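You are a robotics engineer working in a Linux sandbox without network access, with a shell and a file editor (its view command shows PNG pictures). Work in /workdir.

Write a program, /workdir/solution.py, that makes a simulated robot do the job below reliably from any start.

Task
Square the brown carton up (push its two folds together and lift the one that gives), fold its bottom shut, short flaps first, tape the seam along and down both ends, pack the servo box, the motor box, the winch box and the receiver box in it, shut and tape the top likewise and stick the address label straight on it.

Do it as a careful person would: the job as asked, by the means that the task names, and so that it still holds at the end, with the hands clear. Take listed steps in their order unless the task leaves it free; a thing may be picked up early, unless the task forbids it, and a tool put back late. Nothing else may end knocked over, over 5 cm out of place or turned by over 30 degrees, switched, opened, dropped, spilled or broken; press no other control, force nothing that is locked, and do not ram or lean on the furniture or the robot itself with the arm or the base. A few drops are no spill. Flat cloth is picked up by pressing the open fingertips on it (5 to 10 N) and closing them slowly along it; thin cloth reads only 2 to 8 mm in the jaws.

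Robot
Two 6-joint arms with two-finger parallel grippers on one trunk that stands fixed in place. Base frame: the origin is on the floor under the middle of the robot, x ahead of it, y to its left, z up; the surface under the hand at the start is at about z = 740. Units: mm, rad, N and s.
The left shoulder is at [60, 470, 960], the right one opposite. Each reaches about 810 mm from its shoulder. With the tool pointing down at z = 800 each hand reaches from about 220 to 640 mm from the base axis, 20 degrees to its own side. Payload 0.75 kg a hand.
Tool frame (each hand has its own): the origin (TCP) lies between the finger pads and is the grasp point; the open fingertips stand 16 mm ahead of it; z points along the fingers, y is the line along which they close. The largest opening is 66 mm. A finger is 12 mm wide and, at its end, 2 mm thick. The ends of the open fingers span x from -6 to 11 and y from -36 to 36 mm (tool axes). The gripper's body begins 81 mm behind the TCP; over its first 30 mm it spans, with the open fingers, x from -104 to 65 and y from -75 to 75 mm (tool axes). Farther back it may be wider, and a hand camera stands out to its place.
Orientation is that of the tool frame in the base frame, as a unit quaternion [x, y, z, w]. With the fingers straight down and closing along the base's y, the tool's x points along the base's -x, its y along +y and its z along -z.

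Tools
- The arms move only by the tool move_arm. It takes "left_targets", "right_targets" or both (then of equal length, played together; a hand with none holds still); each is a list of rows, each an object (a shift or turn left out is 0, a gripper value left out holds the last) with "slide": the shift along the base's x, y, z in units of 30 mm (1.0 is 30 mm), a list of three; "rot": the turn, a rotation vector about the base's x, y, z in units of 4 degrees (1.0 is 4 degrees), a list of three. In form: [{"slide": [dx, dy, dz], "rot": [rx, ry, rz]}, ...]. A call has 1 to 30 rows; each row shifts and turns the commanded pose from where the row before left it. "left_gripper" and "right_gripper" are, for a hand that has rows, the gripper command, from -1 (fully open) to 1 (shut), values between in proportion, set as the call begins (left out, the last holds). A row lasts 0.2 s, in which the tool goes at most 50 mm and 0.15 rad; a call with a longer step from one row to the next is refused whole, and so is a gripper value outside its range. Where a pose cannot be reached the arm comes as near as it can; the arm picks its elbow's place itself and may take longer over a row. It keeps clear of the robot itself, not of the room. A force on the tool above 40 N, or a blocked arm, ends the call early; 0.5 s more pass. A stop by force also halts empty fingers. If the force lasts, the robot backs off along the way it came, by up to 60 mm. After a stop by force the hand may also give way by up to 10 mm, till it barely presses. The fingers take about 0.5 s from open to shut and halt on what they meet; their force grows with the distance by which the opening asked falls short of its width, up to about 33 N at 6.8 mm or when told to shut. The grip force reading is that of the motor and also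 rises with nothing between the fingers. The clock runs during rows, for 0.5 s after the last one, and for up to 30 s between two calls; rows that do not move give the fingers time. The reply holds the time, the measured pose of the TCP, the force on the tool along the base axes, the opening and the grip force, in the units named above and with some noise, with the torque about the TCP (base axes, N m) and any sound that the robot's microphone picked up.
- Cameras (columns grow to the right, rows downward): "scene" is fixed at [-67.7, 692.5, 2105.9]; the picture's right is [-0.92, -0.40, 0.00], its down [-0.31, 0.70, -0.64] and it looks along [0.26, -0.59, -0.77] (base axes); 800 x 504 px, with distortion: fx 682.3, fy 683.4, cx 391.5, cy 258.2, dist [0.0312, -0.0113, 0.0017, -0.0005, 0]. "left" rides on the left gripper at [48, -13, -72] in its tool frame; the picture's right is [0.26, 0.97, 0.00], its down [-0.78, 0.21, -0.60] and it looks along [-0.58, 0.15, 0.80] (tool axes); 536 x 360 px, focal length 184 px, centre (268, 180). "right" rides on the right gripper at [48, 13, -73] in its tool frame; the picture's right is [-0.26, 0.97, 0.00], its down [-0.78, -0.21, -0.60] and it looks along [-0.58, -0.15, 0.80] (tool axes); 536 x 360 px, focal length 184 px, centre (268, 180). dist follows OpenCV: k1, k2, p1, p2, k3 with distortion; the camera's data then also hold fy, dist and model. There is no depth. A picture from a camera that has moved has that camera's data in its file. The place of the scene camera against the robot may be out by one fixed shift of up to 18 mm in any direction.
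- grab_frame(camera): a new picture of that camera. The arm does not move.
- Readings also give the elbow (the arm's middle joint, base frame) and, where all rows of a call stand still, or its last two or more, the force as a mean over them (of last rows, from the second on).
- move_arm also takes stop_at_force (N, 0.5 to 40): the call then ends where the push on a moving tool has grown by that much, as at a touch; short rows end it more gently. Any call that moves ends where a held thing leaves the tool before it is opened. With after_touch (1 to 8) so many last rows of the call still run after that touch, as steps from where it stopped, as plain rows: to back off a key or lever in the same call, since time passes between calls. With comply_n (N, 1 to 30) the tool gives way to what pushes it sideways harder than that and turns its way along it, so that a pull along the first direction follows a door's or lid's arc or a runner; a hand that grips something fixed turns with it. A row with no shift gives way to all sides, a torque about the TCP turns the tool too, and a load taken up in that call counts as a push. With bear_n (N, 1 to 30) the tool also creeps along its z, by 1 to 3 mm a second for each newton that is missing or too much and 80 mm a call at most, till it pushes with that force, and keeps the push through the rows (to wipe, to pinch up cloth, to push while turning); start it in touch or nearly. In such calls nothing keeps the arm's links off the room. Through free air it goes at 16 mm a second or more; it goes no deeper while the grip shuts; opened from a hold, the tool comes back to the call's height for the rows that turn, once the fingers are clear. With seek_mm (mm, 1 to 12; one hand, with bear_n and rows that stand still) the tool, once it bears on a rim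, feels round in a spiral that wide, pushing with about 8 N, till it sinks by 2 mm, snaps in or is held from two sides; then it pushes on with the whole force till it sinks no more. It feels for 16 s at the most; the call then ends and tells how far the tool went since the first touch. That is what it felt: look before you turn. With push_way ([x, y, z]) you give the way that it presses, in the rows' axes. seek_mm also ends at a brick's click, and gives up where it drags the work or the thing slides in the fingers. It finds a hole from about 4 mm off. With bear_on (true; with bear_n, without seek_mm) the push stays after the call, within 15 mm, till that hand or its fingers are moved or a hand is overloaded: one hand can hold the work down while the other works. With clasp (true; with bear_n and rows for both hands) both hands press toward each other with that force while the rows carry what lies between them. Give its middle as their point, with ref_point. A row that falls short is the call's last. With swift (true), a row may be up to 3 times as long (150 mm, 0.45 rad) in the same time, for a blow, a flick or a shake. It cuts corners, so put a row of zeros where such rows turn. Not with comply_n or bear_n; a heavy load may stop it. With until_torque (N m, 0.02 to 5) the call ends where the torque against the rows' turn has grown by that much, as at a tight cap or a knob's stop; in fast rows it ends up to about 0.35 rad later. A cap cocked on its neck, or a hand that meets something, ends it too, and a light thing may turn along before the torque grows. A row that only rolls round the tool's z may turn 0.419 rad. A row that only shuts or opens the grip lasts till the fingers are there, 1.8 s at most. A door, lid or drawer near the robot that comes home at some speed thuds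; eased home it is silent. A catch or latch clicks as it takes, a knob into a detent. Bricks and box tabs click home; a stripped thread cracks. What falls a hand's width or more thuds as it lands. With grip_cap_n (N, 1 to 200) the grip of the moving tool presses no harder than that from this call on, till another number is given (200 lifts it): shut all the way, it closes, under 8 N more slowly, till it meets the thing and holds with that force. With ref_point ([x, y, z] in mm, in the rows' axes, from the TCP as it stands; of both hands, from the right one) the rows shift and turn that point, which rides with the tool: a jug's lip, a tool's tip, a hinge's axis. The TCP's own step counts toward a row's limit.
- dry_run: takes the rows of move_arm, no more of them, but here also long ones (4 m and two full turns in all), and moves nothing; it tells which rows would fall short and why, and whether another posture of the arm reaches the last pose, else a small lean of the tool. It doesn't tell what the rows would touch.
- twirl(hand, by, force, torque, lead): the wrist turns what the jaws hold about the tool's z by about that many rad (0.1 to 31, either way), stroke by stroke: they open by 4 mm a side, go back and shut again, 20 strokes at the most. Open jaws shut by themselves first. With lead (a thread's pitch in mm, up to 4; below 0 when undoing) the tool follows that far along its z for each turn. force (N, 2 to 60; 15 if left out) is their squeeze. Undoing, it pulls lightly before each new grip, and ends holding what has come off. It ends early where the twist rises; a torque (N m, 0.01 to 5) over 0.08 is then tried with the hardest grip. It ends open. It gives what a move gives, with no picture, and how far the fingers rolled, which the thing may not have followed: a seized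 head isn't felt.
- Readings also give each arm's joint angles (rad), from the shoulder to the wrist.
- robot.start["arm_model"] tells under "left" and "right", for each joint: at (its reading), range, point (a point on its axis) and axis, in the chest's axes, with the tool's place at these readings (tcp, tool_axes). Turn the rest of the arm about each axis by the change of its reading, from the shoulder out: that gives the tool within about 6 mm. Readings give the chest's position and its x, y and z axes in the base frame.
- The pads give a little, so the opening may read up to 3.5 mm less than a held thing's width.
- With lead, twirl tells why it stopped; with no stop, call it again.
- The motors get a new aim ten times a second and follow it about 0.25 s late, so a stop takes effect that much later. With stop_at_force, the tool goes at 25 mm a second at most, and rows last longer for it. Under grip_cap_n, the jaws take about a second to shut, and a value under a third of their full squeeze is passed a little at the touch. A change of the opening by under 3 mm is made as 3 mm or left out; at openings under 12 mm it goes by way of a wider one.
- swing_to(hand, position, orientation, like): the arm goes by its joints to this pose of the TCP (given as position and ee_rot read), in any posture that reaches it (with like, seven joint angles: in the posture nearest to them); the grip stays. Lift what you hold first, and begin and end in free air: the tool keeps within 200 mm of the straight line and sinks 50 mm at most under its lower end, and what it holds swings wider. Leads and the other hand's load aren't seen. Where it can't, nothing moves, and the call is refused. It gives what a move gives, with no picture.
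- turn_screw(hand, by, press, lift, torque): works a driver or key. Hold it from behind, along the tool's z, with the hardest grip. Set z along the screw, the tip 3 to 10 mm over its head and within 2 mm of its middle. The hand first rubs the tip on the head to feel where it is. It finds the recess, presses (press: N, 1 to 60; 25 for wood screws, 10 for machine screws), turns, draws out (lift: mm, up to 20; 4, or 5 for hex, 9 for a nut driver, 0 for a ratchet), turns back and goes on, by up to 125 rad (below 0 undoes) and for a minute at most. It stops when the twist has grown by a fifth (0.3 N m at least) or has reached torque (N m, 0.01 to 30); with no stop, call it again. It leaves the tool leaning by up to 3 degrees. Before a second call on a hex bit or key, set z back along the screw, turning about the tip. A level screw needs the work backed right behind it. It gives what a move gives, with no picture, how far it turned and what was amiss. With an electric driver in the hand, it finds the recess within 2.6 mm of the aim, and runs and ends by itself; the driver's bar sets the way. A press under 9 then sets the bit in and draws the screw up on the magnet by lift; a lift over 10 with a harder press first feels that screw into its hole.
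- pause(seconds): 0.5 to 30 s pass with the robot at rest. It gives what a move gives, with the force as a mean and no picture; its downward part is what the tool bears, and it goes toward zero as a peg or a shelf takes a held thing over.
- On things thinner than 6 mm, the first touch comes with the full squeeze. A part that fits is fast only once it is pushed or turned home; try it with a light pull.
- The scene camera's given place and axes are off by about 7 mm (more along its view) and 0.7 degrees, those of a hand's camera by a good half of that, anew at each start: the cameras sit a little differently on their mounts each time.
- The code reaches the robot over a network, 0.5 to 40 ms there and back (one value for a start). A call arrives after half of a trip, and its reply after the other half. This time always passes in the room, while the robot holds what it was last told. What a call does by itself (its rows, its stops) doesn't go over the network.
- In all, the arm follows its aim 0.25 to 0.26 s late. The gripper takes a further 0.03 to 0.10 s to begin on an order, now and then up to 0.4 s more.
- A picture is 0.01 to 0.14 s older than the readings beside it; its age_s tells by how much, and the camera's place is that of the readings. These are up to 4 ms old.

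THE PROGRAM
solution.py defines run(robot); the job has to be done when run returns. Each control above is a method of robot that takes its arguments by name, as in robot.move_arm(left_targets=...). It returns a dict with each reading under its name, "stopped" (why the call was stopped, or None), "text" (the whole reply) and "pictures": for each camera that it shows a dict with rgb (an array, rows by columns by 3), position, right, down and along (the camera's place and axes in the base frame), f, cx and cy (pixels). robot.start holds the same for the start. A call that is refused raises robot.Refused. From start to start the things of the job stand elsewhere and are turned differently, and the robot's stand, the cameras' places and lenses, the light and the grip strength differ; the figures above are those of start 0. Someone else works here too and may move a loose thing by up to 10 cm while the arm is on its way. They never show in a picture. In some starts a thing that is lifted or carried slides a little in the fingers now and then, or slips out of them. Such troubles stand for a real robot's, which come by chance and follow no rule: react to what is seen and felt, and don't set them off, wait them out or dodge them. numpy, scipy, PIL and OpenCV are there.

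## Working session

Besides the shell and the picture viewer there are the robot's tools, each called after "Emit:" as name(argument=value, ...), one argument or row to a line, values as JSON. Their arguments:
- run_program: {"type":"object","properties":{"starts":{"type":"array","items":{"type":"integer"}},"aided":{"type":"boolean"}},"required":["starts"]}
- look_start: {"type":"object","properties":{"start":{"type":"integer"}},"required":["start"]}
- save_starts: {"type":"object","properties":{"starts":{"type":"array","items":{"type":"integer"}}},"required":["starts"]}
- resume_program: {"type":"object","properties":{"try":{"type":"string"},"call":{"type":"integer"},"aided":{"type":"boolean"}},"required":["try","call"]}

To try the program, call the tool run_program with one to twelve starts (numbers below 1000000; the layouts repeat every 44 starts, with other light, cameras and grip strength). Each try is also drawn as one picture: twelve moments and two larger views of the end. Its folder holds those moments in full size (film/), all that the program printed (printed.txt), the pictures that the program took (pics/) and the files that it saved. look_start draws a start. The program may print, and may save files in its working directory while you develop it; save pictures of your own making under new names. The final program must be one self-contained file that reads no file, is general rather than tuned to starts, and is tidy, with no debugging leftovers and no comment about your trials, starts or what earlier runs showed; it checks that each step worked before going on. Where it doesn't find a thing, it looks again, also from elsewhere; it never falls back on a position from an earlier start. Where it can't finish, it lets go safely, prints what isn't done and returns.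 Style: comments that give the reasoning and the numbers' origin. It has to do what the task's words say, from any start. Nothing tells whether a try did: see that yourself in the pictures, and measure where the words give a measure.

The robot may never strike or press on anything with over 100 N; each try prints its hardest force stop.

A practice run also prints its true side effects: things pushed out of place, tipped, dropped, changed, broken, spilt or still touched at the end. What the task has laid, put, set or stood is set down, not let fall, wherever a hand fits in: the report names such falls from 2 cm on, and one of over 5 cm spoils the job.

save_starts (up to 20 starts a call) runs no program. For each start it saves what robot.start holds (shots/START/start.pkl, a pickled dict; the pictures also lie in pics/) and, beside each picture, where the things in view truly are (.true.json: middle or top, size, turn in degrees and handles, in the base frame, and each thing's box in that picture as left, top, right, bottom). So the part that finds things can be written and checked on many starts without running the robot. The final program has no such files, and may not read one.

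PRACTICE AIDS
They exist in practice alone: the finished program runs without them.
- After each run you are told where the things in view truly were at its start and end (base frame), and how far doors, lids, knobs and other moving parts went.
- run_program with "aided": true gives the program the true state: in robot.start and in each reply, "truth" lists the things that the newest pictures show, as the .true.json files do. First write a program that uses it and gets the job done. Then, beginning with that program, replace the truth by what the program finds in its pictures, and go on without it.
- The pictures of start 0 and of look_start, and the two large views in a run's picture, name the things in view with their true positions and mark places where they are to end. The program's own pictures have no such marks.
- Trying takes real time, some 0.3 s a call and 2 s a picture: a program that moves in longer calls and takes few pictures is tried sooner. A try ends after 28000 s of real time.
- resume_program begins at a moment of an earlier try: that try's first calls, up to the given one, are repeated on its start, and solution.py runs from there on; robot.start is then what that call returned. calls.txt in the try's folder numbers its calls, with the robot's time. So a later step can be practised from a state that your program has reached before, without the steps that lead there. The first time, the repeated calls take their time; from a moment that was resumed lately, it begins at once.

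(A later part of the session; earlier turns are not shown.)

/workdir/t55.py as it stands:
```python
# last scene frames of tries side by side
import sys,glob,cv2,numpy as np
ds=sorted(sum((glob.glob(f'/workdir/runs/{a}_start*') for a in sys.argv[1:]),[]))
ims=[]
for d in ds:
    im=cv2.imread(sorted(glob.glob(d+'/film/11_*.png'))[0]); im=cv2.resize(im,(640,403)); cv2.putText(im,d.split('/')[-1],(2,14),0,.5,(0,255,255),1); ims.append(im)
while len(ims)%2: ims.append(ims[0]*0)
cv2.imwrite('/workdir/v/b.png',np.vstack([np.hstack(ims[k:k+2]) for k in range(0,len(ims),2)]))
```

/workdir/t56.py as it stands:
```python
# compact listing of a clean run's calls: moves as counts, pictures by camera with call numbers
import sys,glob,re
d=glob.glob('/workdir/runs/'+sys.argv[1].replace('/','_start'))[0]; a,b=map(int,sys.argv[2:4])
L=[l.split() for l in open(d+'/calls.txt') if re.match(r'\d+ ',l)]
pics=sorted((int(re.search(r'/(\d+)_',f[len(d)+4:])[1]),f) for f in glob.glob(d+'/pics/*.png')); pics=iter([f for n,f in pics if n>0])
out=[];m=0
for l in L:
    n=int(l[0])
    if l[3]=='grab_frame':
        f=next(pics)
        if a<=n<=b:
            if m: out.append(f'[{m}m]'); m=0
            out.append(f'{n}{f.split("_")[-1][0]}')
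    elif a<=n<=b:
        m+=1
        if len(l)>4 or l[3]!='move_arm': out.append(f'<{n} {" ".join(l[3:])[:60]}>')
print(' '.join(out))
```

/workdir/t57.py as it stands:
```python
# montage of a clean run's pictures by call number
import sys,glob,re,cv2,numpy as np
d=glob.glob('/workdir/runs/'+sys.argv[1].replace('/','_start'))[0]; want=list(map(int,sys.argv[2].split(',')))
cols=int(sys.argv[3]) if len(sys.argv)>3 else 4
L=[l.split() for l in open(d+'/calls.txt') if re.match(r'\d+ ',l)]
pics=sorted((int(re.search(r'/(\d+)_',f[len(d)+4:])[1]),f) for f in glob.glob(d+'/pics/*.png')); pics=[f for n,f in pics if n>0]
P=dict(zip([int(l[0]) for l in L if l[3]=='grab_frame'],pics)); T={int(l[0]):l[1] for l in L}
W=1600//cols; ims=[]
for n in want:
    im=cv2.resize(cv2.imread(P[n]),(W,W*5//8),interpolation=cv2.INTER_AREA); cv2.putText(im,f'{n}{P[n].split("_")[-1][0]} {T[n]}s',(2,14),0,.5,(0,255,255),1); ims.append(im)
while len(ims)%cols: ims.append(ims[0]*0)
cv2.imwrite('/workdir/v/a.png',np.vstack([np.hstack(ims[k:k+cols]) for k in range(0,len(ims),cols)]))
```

Emit:
run_program(
  starts=[500,2026,3001,7017],
)

```text
start 500: the program ran to its end; ended at 1288 s after 927 calls; force stops 0; side effects: none; picture: runs/134_start500/film.png
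truly, at the start (base frame, mm): brown carton middle [395.0, -48.0, 742.0], turned -90.0 degrees; servo box middle [285.0, 250.0, 765.0], turned -94.0 degrees; brown carton inside top [350.0, -48.0, 828.0], turned -90.0 degrees; motor box middle [278.0, 150.0, 769.0], turned -94.0 degrees; winch box middle [379.0, 244.0, 767.0], turned -94.0 degrees; receiver box middle [372.0, 144.0, 761.0], turned -94.0 degrees; address label middle [519.0, 182.0, 815.0], turned -90.0 degrees; brown carton left bottom flap middle [305.0, -13.0, 749.0], turned to 0.0 degrees (shut 90.0, open 0.0); brown carton left wall middle [395.0, -13.0, 749.0], turned to 2.0 degrees (shut 90.0, open 0.0); brown carton front bottom flap middle [301.0, -48.0, 742.0], turned to 0.0 degrees (shut 90.0, open 0.0); brown carton left top flap middle [485.0, -13.0, 749.0], turned to 0.0 degrees (shut 90.0, open 0.0); brown carton back bottom flap middle [301.0, -218.0, 752.0], turned to 0.0 degrees (shut 90.0, open 0.0); brown carton front top flap middle [489.0, -48.0, 742.0], turned to 0.0 degrees (shut 90.0, open 0.0); brown carton back wall middle [395.0, -218.0, 752.0], turned to 178.0 degrees (shut 90.0, open 0.0); brown carton back top flap middle [489.0, -218.0, 752.0], turned to 0.0 degrees (shut 90.0, open 0.0); goods board middle [328.0, 197.0, 744.0], turned -94.0 degrees
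truly, at the end (base frame, mm): brown carton middle [402.0, -59.0, 792.0], turned -38.0 degrees; address label middle [374.0, -95.0, 845.0], turned -128.0 degrees; red tape gun middle [432.0, -406.0, 769.0], turned 14.0 degrees; brown carton back top flap middle [323.0, -163.0, 843.0], turned to 89.8 degrees (shut 90.0, open 0.0); brown carton back wall middle [296.0, -197.0, 792.0], turned to 90.8 degrees (shut 90.0, open 0.0)
truly, parts that move: brown carton left bottom flap turns from 90 (shut) to 0 (open) degrees: 0 at the start, -29.8 to 99.9 on the way, 89.7 at the end; brown carton left wall turns from 90 (shut) to 0 (open) degrees: 2 at the start, 2 to 135 on the way, 89.2 at the end; brown carton front bottom flap turns from 90 (shut) to 0 (open) degrees: 0 at the start, -2.1 to 90.3 on the way, 90 at the end; brown carton left top flap turns from 90 (shut) to 0 (open) degrees: 0 at the start, 0 to 92.6 on the way, 89.9 at the end; brown carton back bottom flap turns from 90 (shut) to 0 (open) degrees: 0 at the start, -16.6 to 90.3 on the way, 90 at the end; brown carton front top flap turns from 90 (shut) to 0 (open) degrees: 0 at the start, -15.6 to 90.3 on the way, 90.2 at the end; brown carton back wall turns from 90 (shut) to 0 (open) degrees: 178 at the start, 45 to 178 on the way, 90.8 at the end; brown carton back top flap turns from 90 (shut) to 0 (open) degrees: 0 at the start, -0.7 to 90.3 on the way, 89.8 at the end
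The label lies 2 mm from the middle of its flap and 0 degrees from straight.

start 2026: the program ran to its end; ended at 1219 s after 892 calls; force stops 0; side effects: none; picture: runs/134_start2026/film.png
truly, at the start (base frame, mm): brown carton middle [435.0, -172.0, 742.0], turned -88.0 degrees; servo box middle [339.0, 159.0, 765.0], turned -85.0 degrees; brown carton inside top [390.0, -173.0, 828.0], turned -88.0 degrees; motor box middle [348.0, 59.0, 769.0], turned -85.0 degrees; winch box middle [433.0, 167.0, 767.0], turned -85.0 degrees; receiver box middle [441.0, 67.0, 761.0], turned -85.0 degrees; address label middle [576.0, 95.0, 815.0], turned -86.0 degrees; goods board middle [390.0, 113.0, 744.0], turned -85.0 degrees; brown carton left bottom flap middle [344.0, -139.0, 749.0], turned to 0.0 degrees (shut 90.0, open 0.0); brown carton left wall middle [434.0, -137.0, 749.0], turned to 2.0 degrees (shut 90.0, open 0.0); label feeder middle [602.0, 97.0, 777.0], turned -86.0 degrees; brown carton front bottom flap middle [341.0, -175.0, 742.0], turned to 0.0 degrees (shut 90.0, open 0.0); brown carton left top flap middle [523.0, -134.0, 749.0], turned to 0.0 degrees (shut 90.0, open 0.0); brown carton front top flap middle [528.0, -169.0, 742.0], turned to 0.0 degrees (shut 90.0, open 0.0); brown carton back bottom flap middle [346.0, -344.0, 752.0], turned to 0.0 degrees (shut 90.0, open 0.0); brown carton back wall middle [440.0, -342.0, 752.0], turned to 178.0 degrees (shut 90.0, open 0.0)
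truly, at the end (base frame, mm): brown carton middle [449.0, -91.0, 792.0], turned -39.0 degrees; address label middle [422.0, -128.0, 845.0], turned -129.0 degrees; red tape gun middle [451.0, -540.0, 769.0], turned 16.0 degrees; brown carton back top flap middle [370.0, -195.0, 843.0], turned to 89.8 degrees (shut 90.0, open 0.0); brown carton back wall middle [343.0, -229.0, 792.0], turned to 91.5 degrees (shut 90.0, open 0.0); brown carton right top flap middle [456.0, -210.0, 839.0], turned to 89.9 degrees (shut 90.0, open 0.0); brown carton right wall middle [491.0, -237.0, 792.0], turned to 88.5 degrees (shut 90.0, open 0.0)
truly, parts that move: brown carton left bottom flap turns from 90 (shut) to 0 (open) degrees: 0 at the start, -30.3 to 95.5 on the way, 89.7 at the end; brown carton left wall turns from 90 (shut) to 0 (open) degrees: 2 at the start, 2 to 135 on the way, 88.5 at the end; brown carton front bottom flap turns from 90 (shut) to 0 (open) degrees: 0 at the start, -1.8 to 90.3 on the way, 90 at the end; brown carton left top flap turns from 90 (shut) to 0 (open) degrees: 0 at the start, 0 to 90 on the way, 89.9 at the end; brown carton front top flap turns from 90 (shut) to 0 (open) degrees: 0 at the start, -18.5 to 90.3 on the way, 90.2 at the end; brown carton back bottom flap turns from 90 (shut) to 0 (open) degrees: 0 at the start, -15 to 90.3 on the way, 90 at the end; brown carton back wall turns from 90 (shut) to 0 (open) degrees: 178 at the start, 45 to 178 on the way, 91.5 at the end; brown carton right bottom flap turns from 90 (shut) to 0 (open) degrees: -0 at the start, -0 to 106.5 on the way, 89.7 at the end
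The label lies 2 mm from the middle of its flap and 0 degrees from straight.

start 3001: the program ran to its end; ended at 1365 s after 979 calls; force stops 0; side effects: none; picture: runs/134_start3001/film.png
truly, at the start (base frame, mm): brown carton middle [445.0, -148.0, 742.0], turned -90.0 degrees; servo box middle [343.0, 157.0, 765.0], turned -90.0 degrees; brown carton inside top [400.0, -148.0, 828.0], turned -90.0 degrees; motor box middle [343.0, 57.0, 769.0], turned -90.0 degrees; winch box middle [437.0, 157.0, 767.0], turned -90.0 degrees; receiver box middle [437.0, 57.0, 761.0], turned -90.0 degrees; address label middle [569.0, 82.0, 815.0], turned -90.0 degrees; goods board middle [390.0, 107.0, 744.0], turned -90.0 degrees; brown carton left bottom flap middle [355.0, -113.0, 749.0], turned to 0.0 degrees (shut 90.0, open 0.0); brown carton front bottom flap middle [351.0, -148.0, 742.0], turned to 0.0 degrees (shut 90.0, open 0.0); brown carton left wall middle [445.0, -113.0, 749.0], turned to 2.0 degrees (shut 90.0, open 0.0); brown carton back bottom flap middle [351.0, -318.0, 752.0], turned to 0.0 degrees (shut 90.0, open 0.0); label feeder middle [595.0, 82.0, 777.0], turned -90.0 degrees; brown carton back wall middle [445.0, -318.0, 752.0], turned to 178.0 degrees (shut 90.0, open 0.0); brown carton left top flap middle [535.0, -113.0, 749.0], turned to 0.0 degrees (shut 90.0, open 0.0); brown carton right bottom flap middle [355.0, -353.0, 745.0], turned to -0.0 degrees (shut 90.0, open 0.0)
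truly, at the end (base frame, mm): brown carton middle [444.0, -85.0, 792.0], turned -39.0 degrees; address label middle [418.0, -122.0, 845.0], turned -128.0 degrees; red tape gun middle [466.0, -550.0, 769.0], turned 10.0 degrees; brown carton back top flap middle [366.0, -189.0, 843.0], turned to 89.8 degrees (shut 90.0, open 0.0); brown carton back wall middle [339.0, -223.0, 792.0], turned to 91.2 degrees (shut 90.0, open 0.0); brown carton right top flap middle [453.0, -204.0, 839.0], turned to 89.9 degrees (shut 90.0, open 0.0); brown carton right wall middle [487.0, -230.0, 792.0], turned to 88.8 degrees (shut 90.0, open 0.0)
truly, parts that move: brown carton left bottom flap turns from 90 (shut) to 0 (open) degrees: 0 at the start, -30.5 to 95.4 on the way, 89.7 at the end; brown carton front bottom flap turns from 90 (shut) to 0 (open) degrees: 0 at the start, -1.9 to 90.3 on the way, 90 at the end; brown carton left wall turns from 90 (shut) to 0 (open) degrees: 2 at the start, 2 to 135 on the way, 88.8 at the end; brown carton back bottom flap turns from 90 (shut) to 0 (open) degrees: 0 at the start, -14.7 to 90.3 on the way, 90 at the end; brown carton back wall turns from 90 (shut) to 0 (open) degrees: 178 at the start, 45 to 178 on the way, 91.2 at the end; brown carton left top flap turns from 90 (shut) to 0 (open) degrees: 0 at the start, 0 to 91.3 on the way, 89.9 at the end; brown carton right bottom flap turns from 90 (shut) to 0 (open) degrees: -0 at the start, -0 to 108.9 on the way, 89.7 at the end; brown carton front top flap turns from 90 (shut) to 0 (open) degrees: 0 at the start, -17.9 to 90.3 on the way, 90.2 at the end
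Once more, as the left hand was stopped or lost its hold.
The label lies 3 mm from the middle of its flap and 0 degrees from straight.

start 7017: the program ran to its end; ended at 1242 s after 893 calls; force stops 0; side effects: none; picture: runs/134_start7017/film.png
truly, at the start (base frame, mm): brown carton middle [445.0, -148.0, 742.0], turned -90.0 degrees; servo box middle [324.0, 145.0, 765.0], turned -89.0 degrees; brown carton inside top [400.0, -148.0, 828.0], turned -90.0 degrees; motor box middle [327.0, 45.0, 769.0], turned -89.0 degrees; winch box middle [418.0, 147.0, 767.0], turned -89.0 degrees; receiver box middle [421.0, 47.0, 761.0], turned -89.0 degrees; address label middle [569.0, 82.0, 815.0], turned -90.0 degrees; brown carton front bottom flap middle [351.0, -148.0, 742.0], turned to 0.0 degrees (shut 90.0, open 0.0); brown carton left bottom flap middle [355.0, -113.0, 749.0], turned to 0.0 degrees (shut 90.0, open 0.0); brown carton back bottom flap middle [351.0, -318.0, 752.0], turned to 0.0 degrees (shut 90.0, open 0.0); brown carton left wall middle [445.0, -113.0, 749.0], turned to 2.0 degrees (shut 90.0, open 0.0); brown carton back wall middle [445.0, -318.0, 752.0], turned to 178.0 degrees (shut 90.0, open 0.0); brown carton front top flap middle [539.0, -148.0, 742.0], turned to 0.0 degrees (shut 90.0, open 0.0); brown carton left top flap middle [535.0, -113.0, 749.0], turned to 0.0 degrees (shut 90.0, open 0.0); brown carton back top flap middle [539.0, -318.0, 752.0], turned to 0.0 degrees (shut 90.0, open 0.0); goods board middle [373.0, 96.0, 744.0], turned -89.0 degrees
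truly, at the end (base frame, mm): brown carton middle [434.0, -109.0, 792.0], turned -38.0 degrees; address label middle [409.0, -144.0, 845.0], turned -127.0 degrees; red tape gun middle [459.0, -531.0, 769.0], turned 16.0 degrees; brown carton back top flap middle [356.0, -214.0, 843.0], turned to 89.8 degrees (shut 90.0, open 0.0); brown carton back wall middle [330.0, -248.0, 792.0], turned to 91.7 degrees (shut 90.0, open 0.0); brown carton right top flap middle [443.0, -228.0, 839.0], turned to 89.9 degrees (shut 90.0, open 0.0); brown carton right wall middle [477.0, -254.0, 792.0], turned to 88.3 degrees (shut 90.0, open 0.0); brown carton front top flap middle [407.0, -143.0, 843.0], turned to 90.2 degrees (shut 90.0, open 0.0)
truly, parts that move: brown carton front bottom flap turns from 90 (shut) to 0 (open) degrees: 0 at the start, -1.5 to 90.3 on the way, 90 at the end; brown carton left bottom flap turns from 90 (shut) to 0 (open) degrees: 0 at the start, -29.8 to 99.9 on the way, 89.7 at the end; brown carton back bottom flap turns from 90 (shut) to 0 (open) degrees: 0 at the start, -14.9 to 90.3 on the way, 90 at the end; brown carton left wall turns from 90 (shut) to 0 (open) degrees: 2 at the start, 2 to 135 on the way, 88.3 at the end; brown carton back wall turns from 90 (shut) to 0 (open) degrees: 178 at the start, 45 to 178 on the way, 91.7 at the end; brown carton front top flap turns from 90 (shut) to 0 (open) degrees: 0 at the start, -16.4 to 90.3 on the way, 90.2 at the end; brown carton left top flap turns from 90 (shut) to 0 (open) degrees: 0 at the start, 0 to 91.9 on the way, 89.9 at the end; brown carton back top flap turns from 90 (shut) to 0 (open) degrees: 0 at the start, 0 to 90.3 on the way, 89.8 at the end
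The label lies 2 mm from the middle of its flap and 1 degrees from straight.
```

```bash
cd /workdir; cmp solution.py old/clean_134.py && echo same; python t47.py 134; python t55.py 134; python t56.py 134/3001 400 700
```

```text
same
400r [4m] 405s 406r [6m] 413s 414l 415r 416s 417l [2m] 420l [1m] 422l [2m] 425r 426s 427l 428r 429s 430l 431r [5m] 437s 438l 439r [5m] 445s 446l 447r <450 swing_to> [4m] 452s 453l 454r [23m] 478s 479l 480r <483 swing_to> [4m] 485s 486l 487r [6m] 494s 495l 496r 497s 498r [2m] 501r <504 swing_to> [7m] 509s 510l [6m] 517s [1m] 519r [2m] 522l [1m] 524r [3m] 528s 529l [3m] 533s 534l [1m] 536s 537l [6m] 544s 545l [4m] 550s 551l 552r [3m] 556s 557l 558r [2m] 561s 562l 563r 564s 565l 566r [7m] 574s 575l 576r 577s 578l 579r 580s 581l 582r [2m] 585s 586l 587r [3m] 591s 592l 593r [2m] 596s 597l 598r 599s 600l 601r [5m] 607s 608l 609r 610s 611l 612r 613s 614l [5m] 620s 621l [3m] 625s 626l [1m] 628s 629l [6m] 636s 637l [3m] 641s 642l 643r [3m] 647s 648l 649r [1m] 651s 652l 653r 654s 655l 656r [6m] 663s 664l 665r 666s 667l 668r 669s 670l 671r [5m] 677s 678l 679r [4m] 684s 685l 686r [3m] 690s 691l 692r 693s 694l 695r
```

View /workdir/v/a.png

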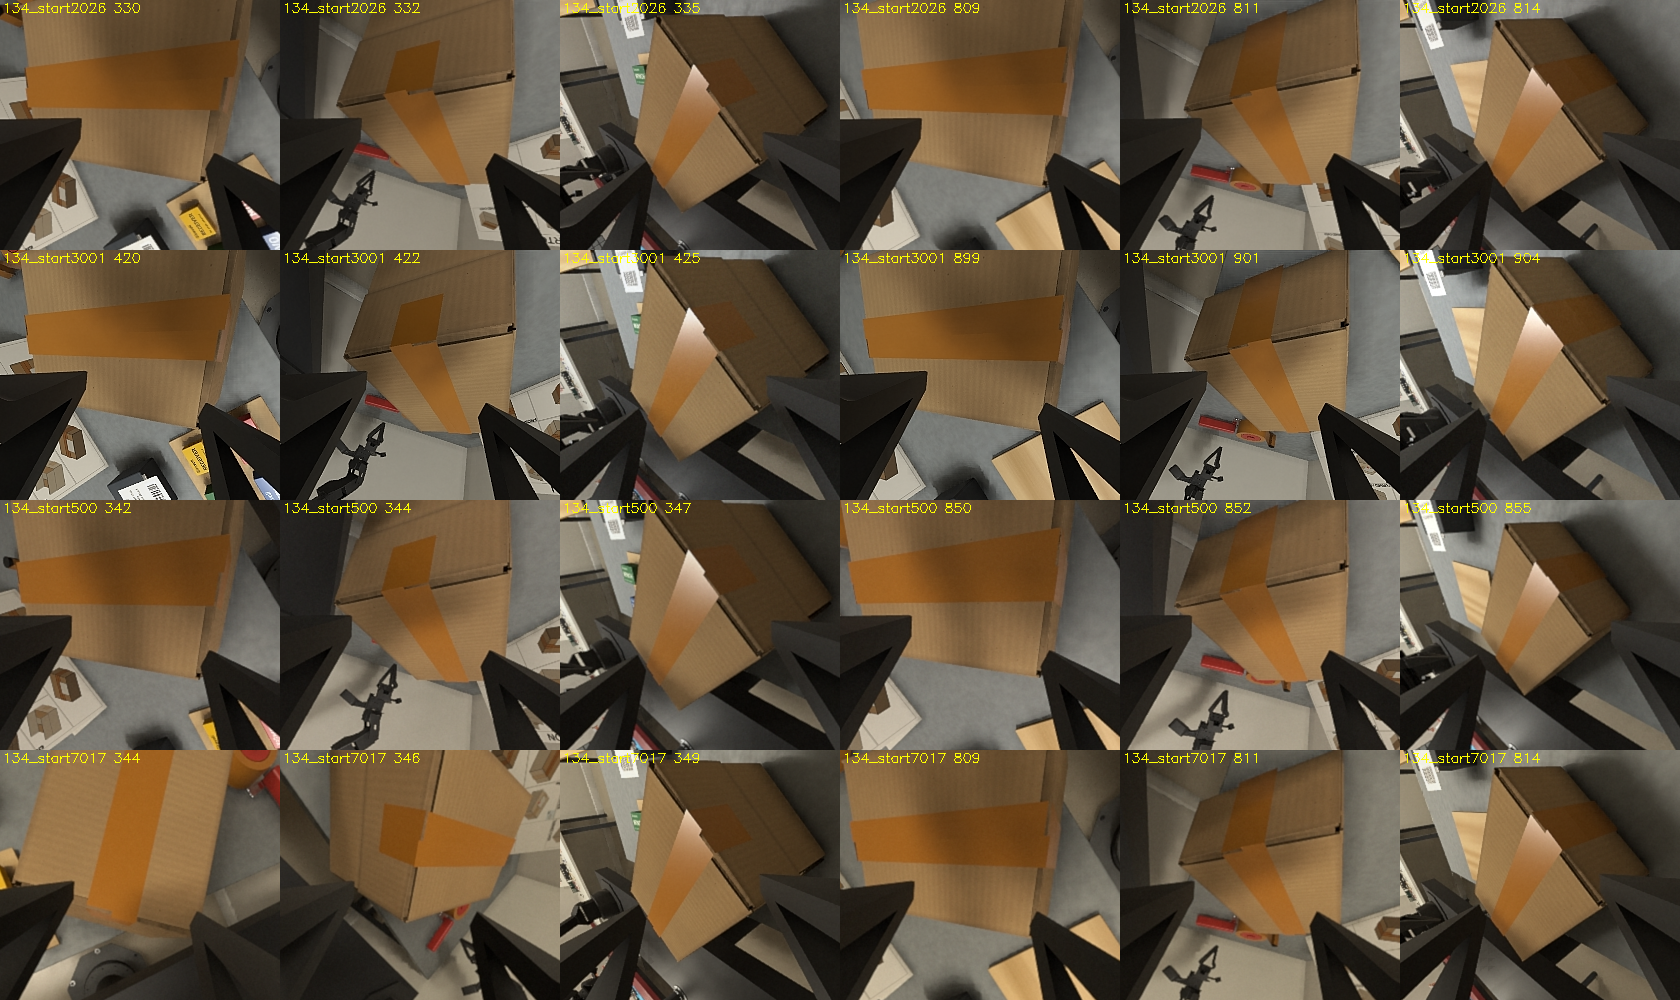

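View /workdir/v/b.png

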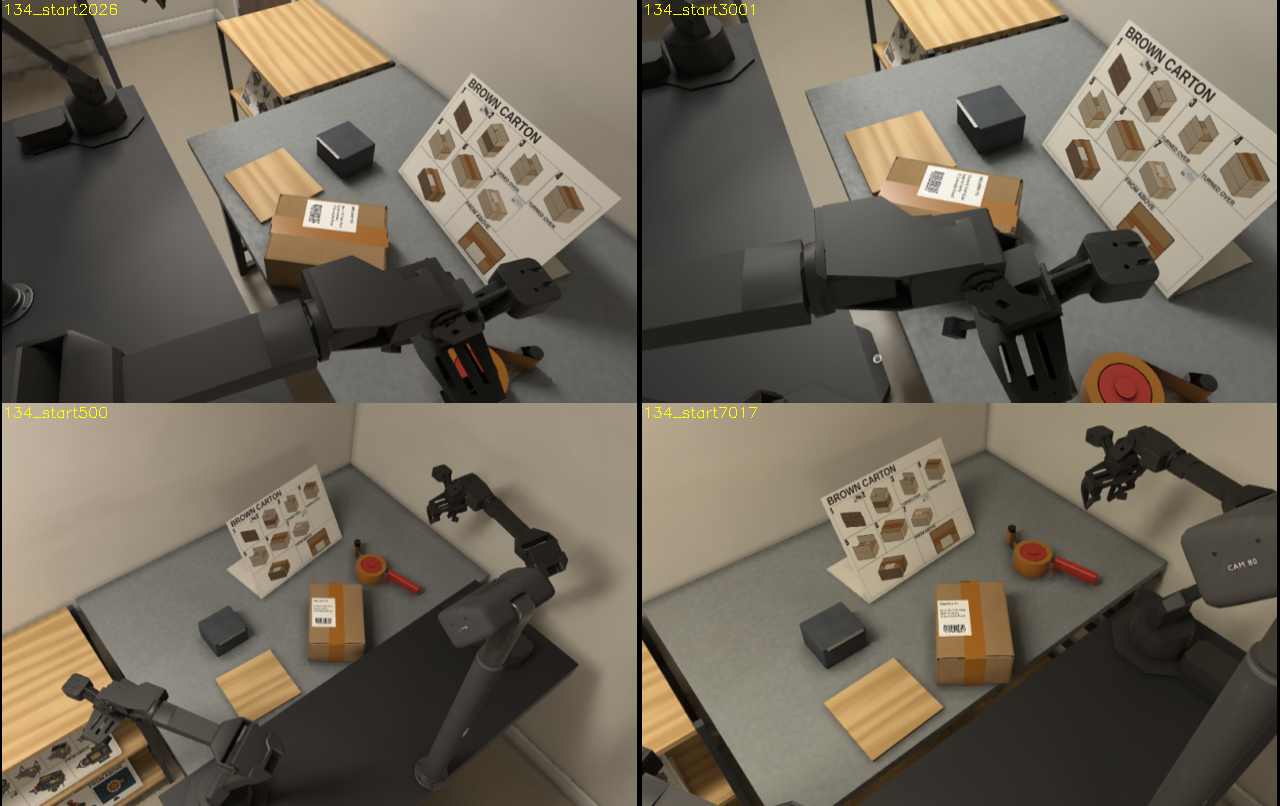

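```bash
cd /workdir && python t57.py 134/3001 494,495,497,498,501,509,510,517,519,522,524,528 4; sed -n '510,517p' runs/134_start3001/calls.txt | tr '\n' ';'; python t56.py 134/3001 40 260
```

```text
510 768.0 s grab_frame;511 769.8 s move_arm;512 771.1 s move_arm;513 773.5 s move_arm;514 775.6 s move_arm;515 776.5 s move_arm;516 780.1 s move_arm;517 780.1 s grab_frame;40r [5m] 46s 47l 48r [6m] 55s 56l 57r [7m] 65s 66l 67r [7m] 75s 76l 77r [5m] 83s 84l 85r [10m] 96s 97l 98r [2m] 101s 102l 103r [8m] 112s 113l 114r [5m] 120s 121l 122r [4m] 127s 128l 129r [8m] 138s 139r [4m] 144s 145l 146r [19m] 166s 167l 168r [1m] 170s 171l 172r [7m] 180s 181l 182r 183s 184l 185r [2m] 188s 189l 190r [5m] 196s 197l 198r [8m] 207s 208l 209r [7m] 217s 218l 219r [5m] 225s 226l 227r [5m] 233s 234l 235r [4m] 240s 241l 242r [6m] 249s 250l 251r [5m] 257s 258l 259r
```

View /workdir/v/a.png

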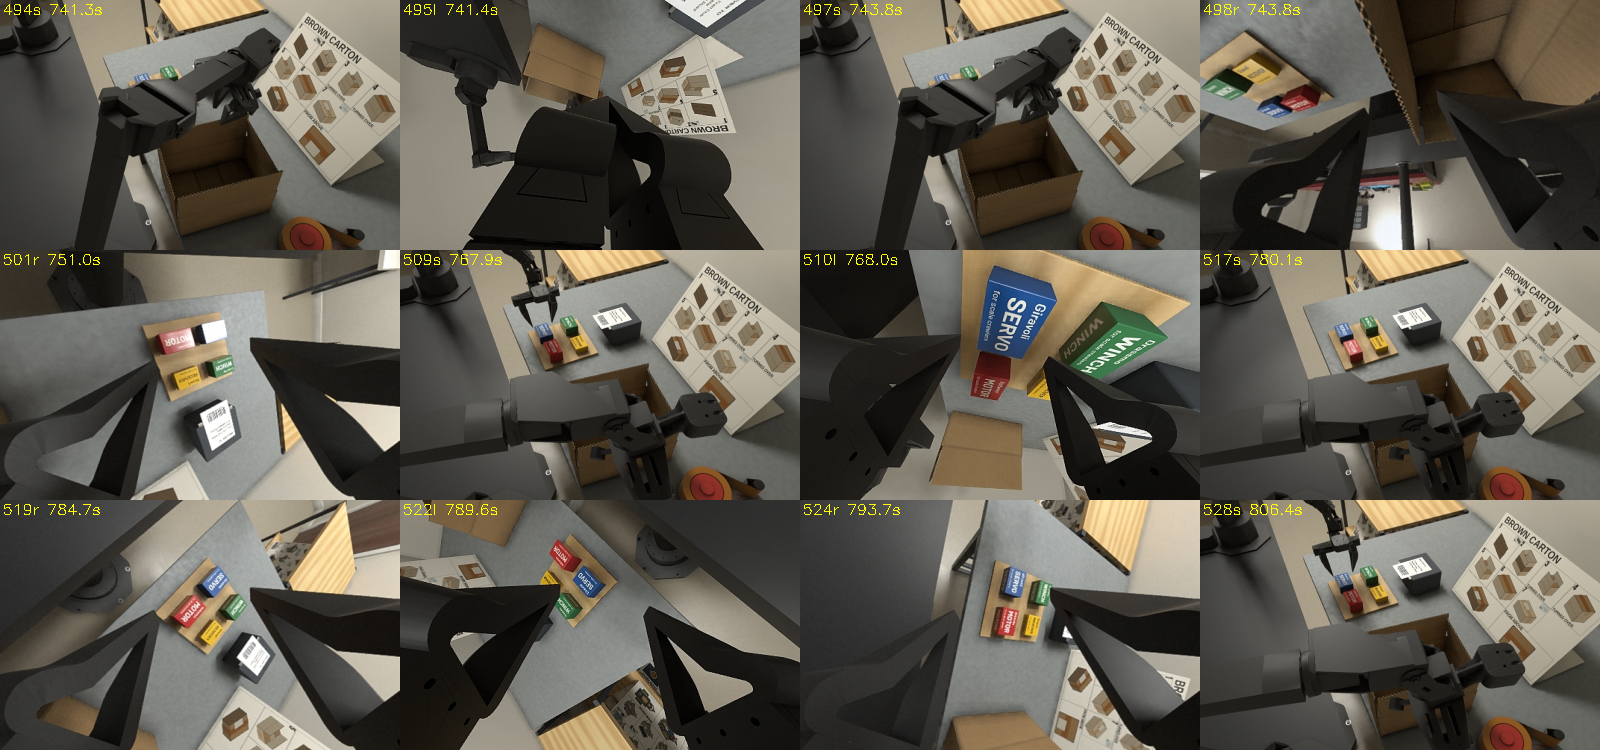

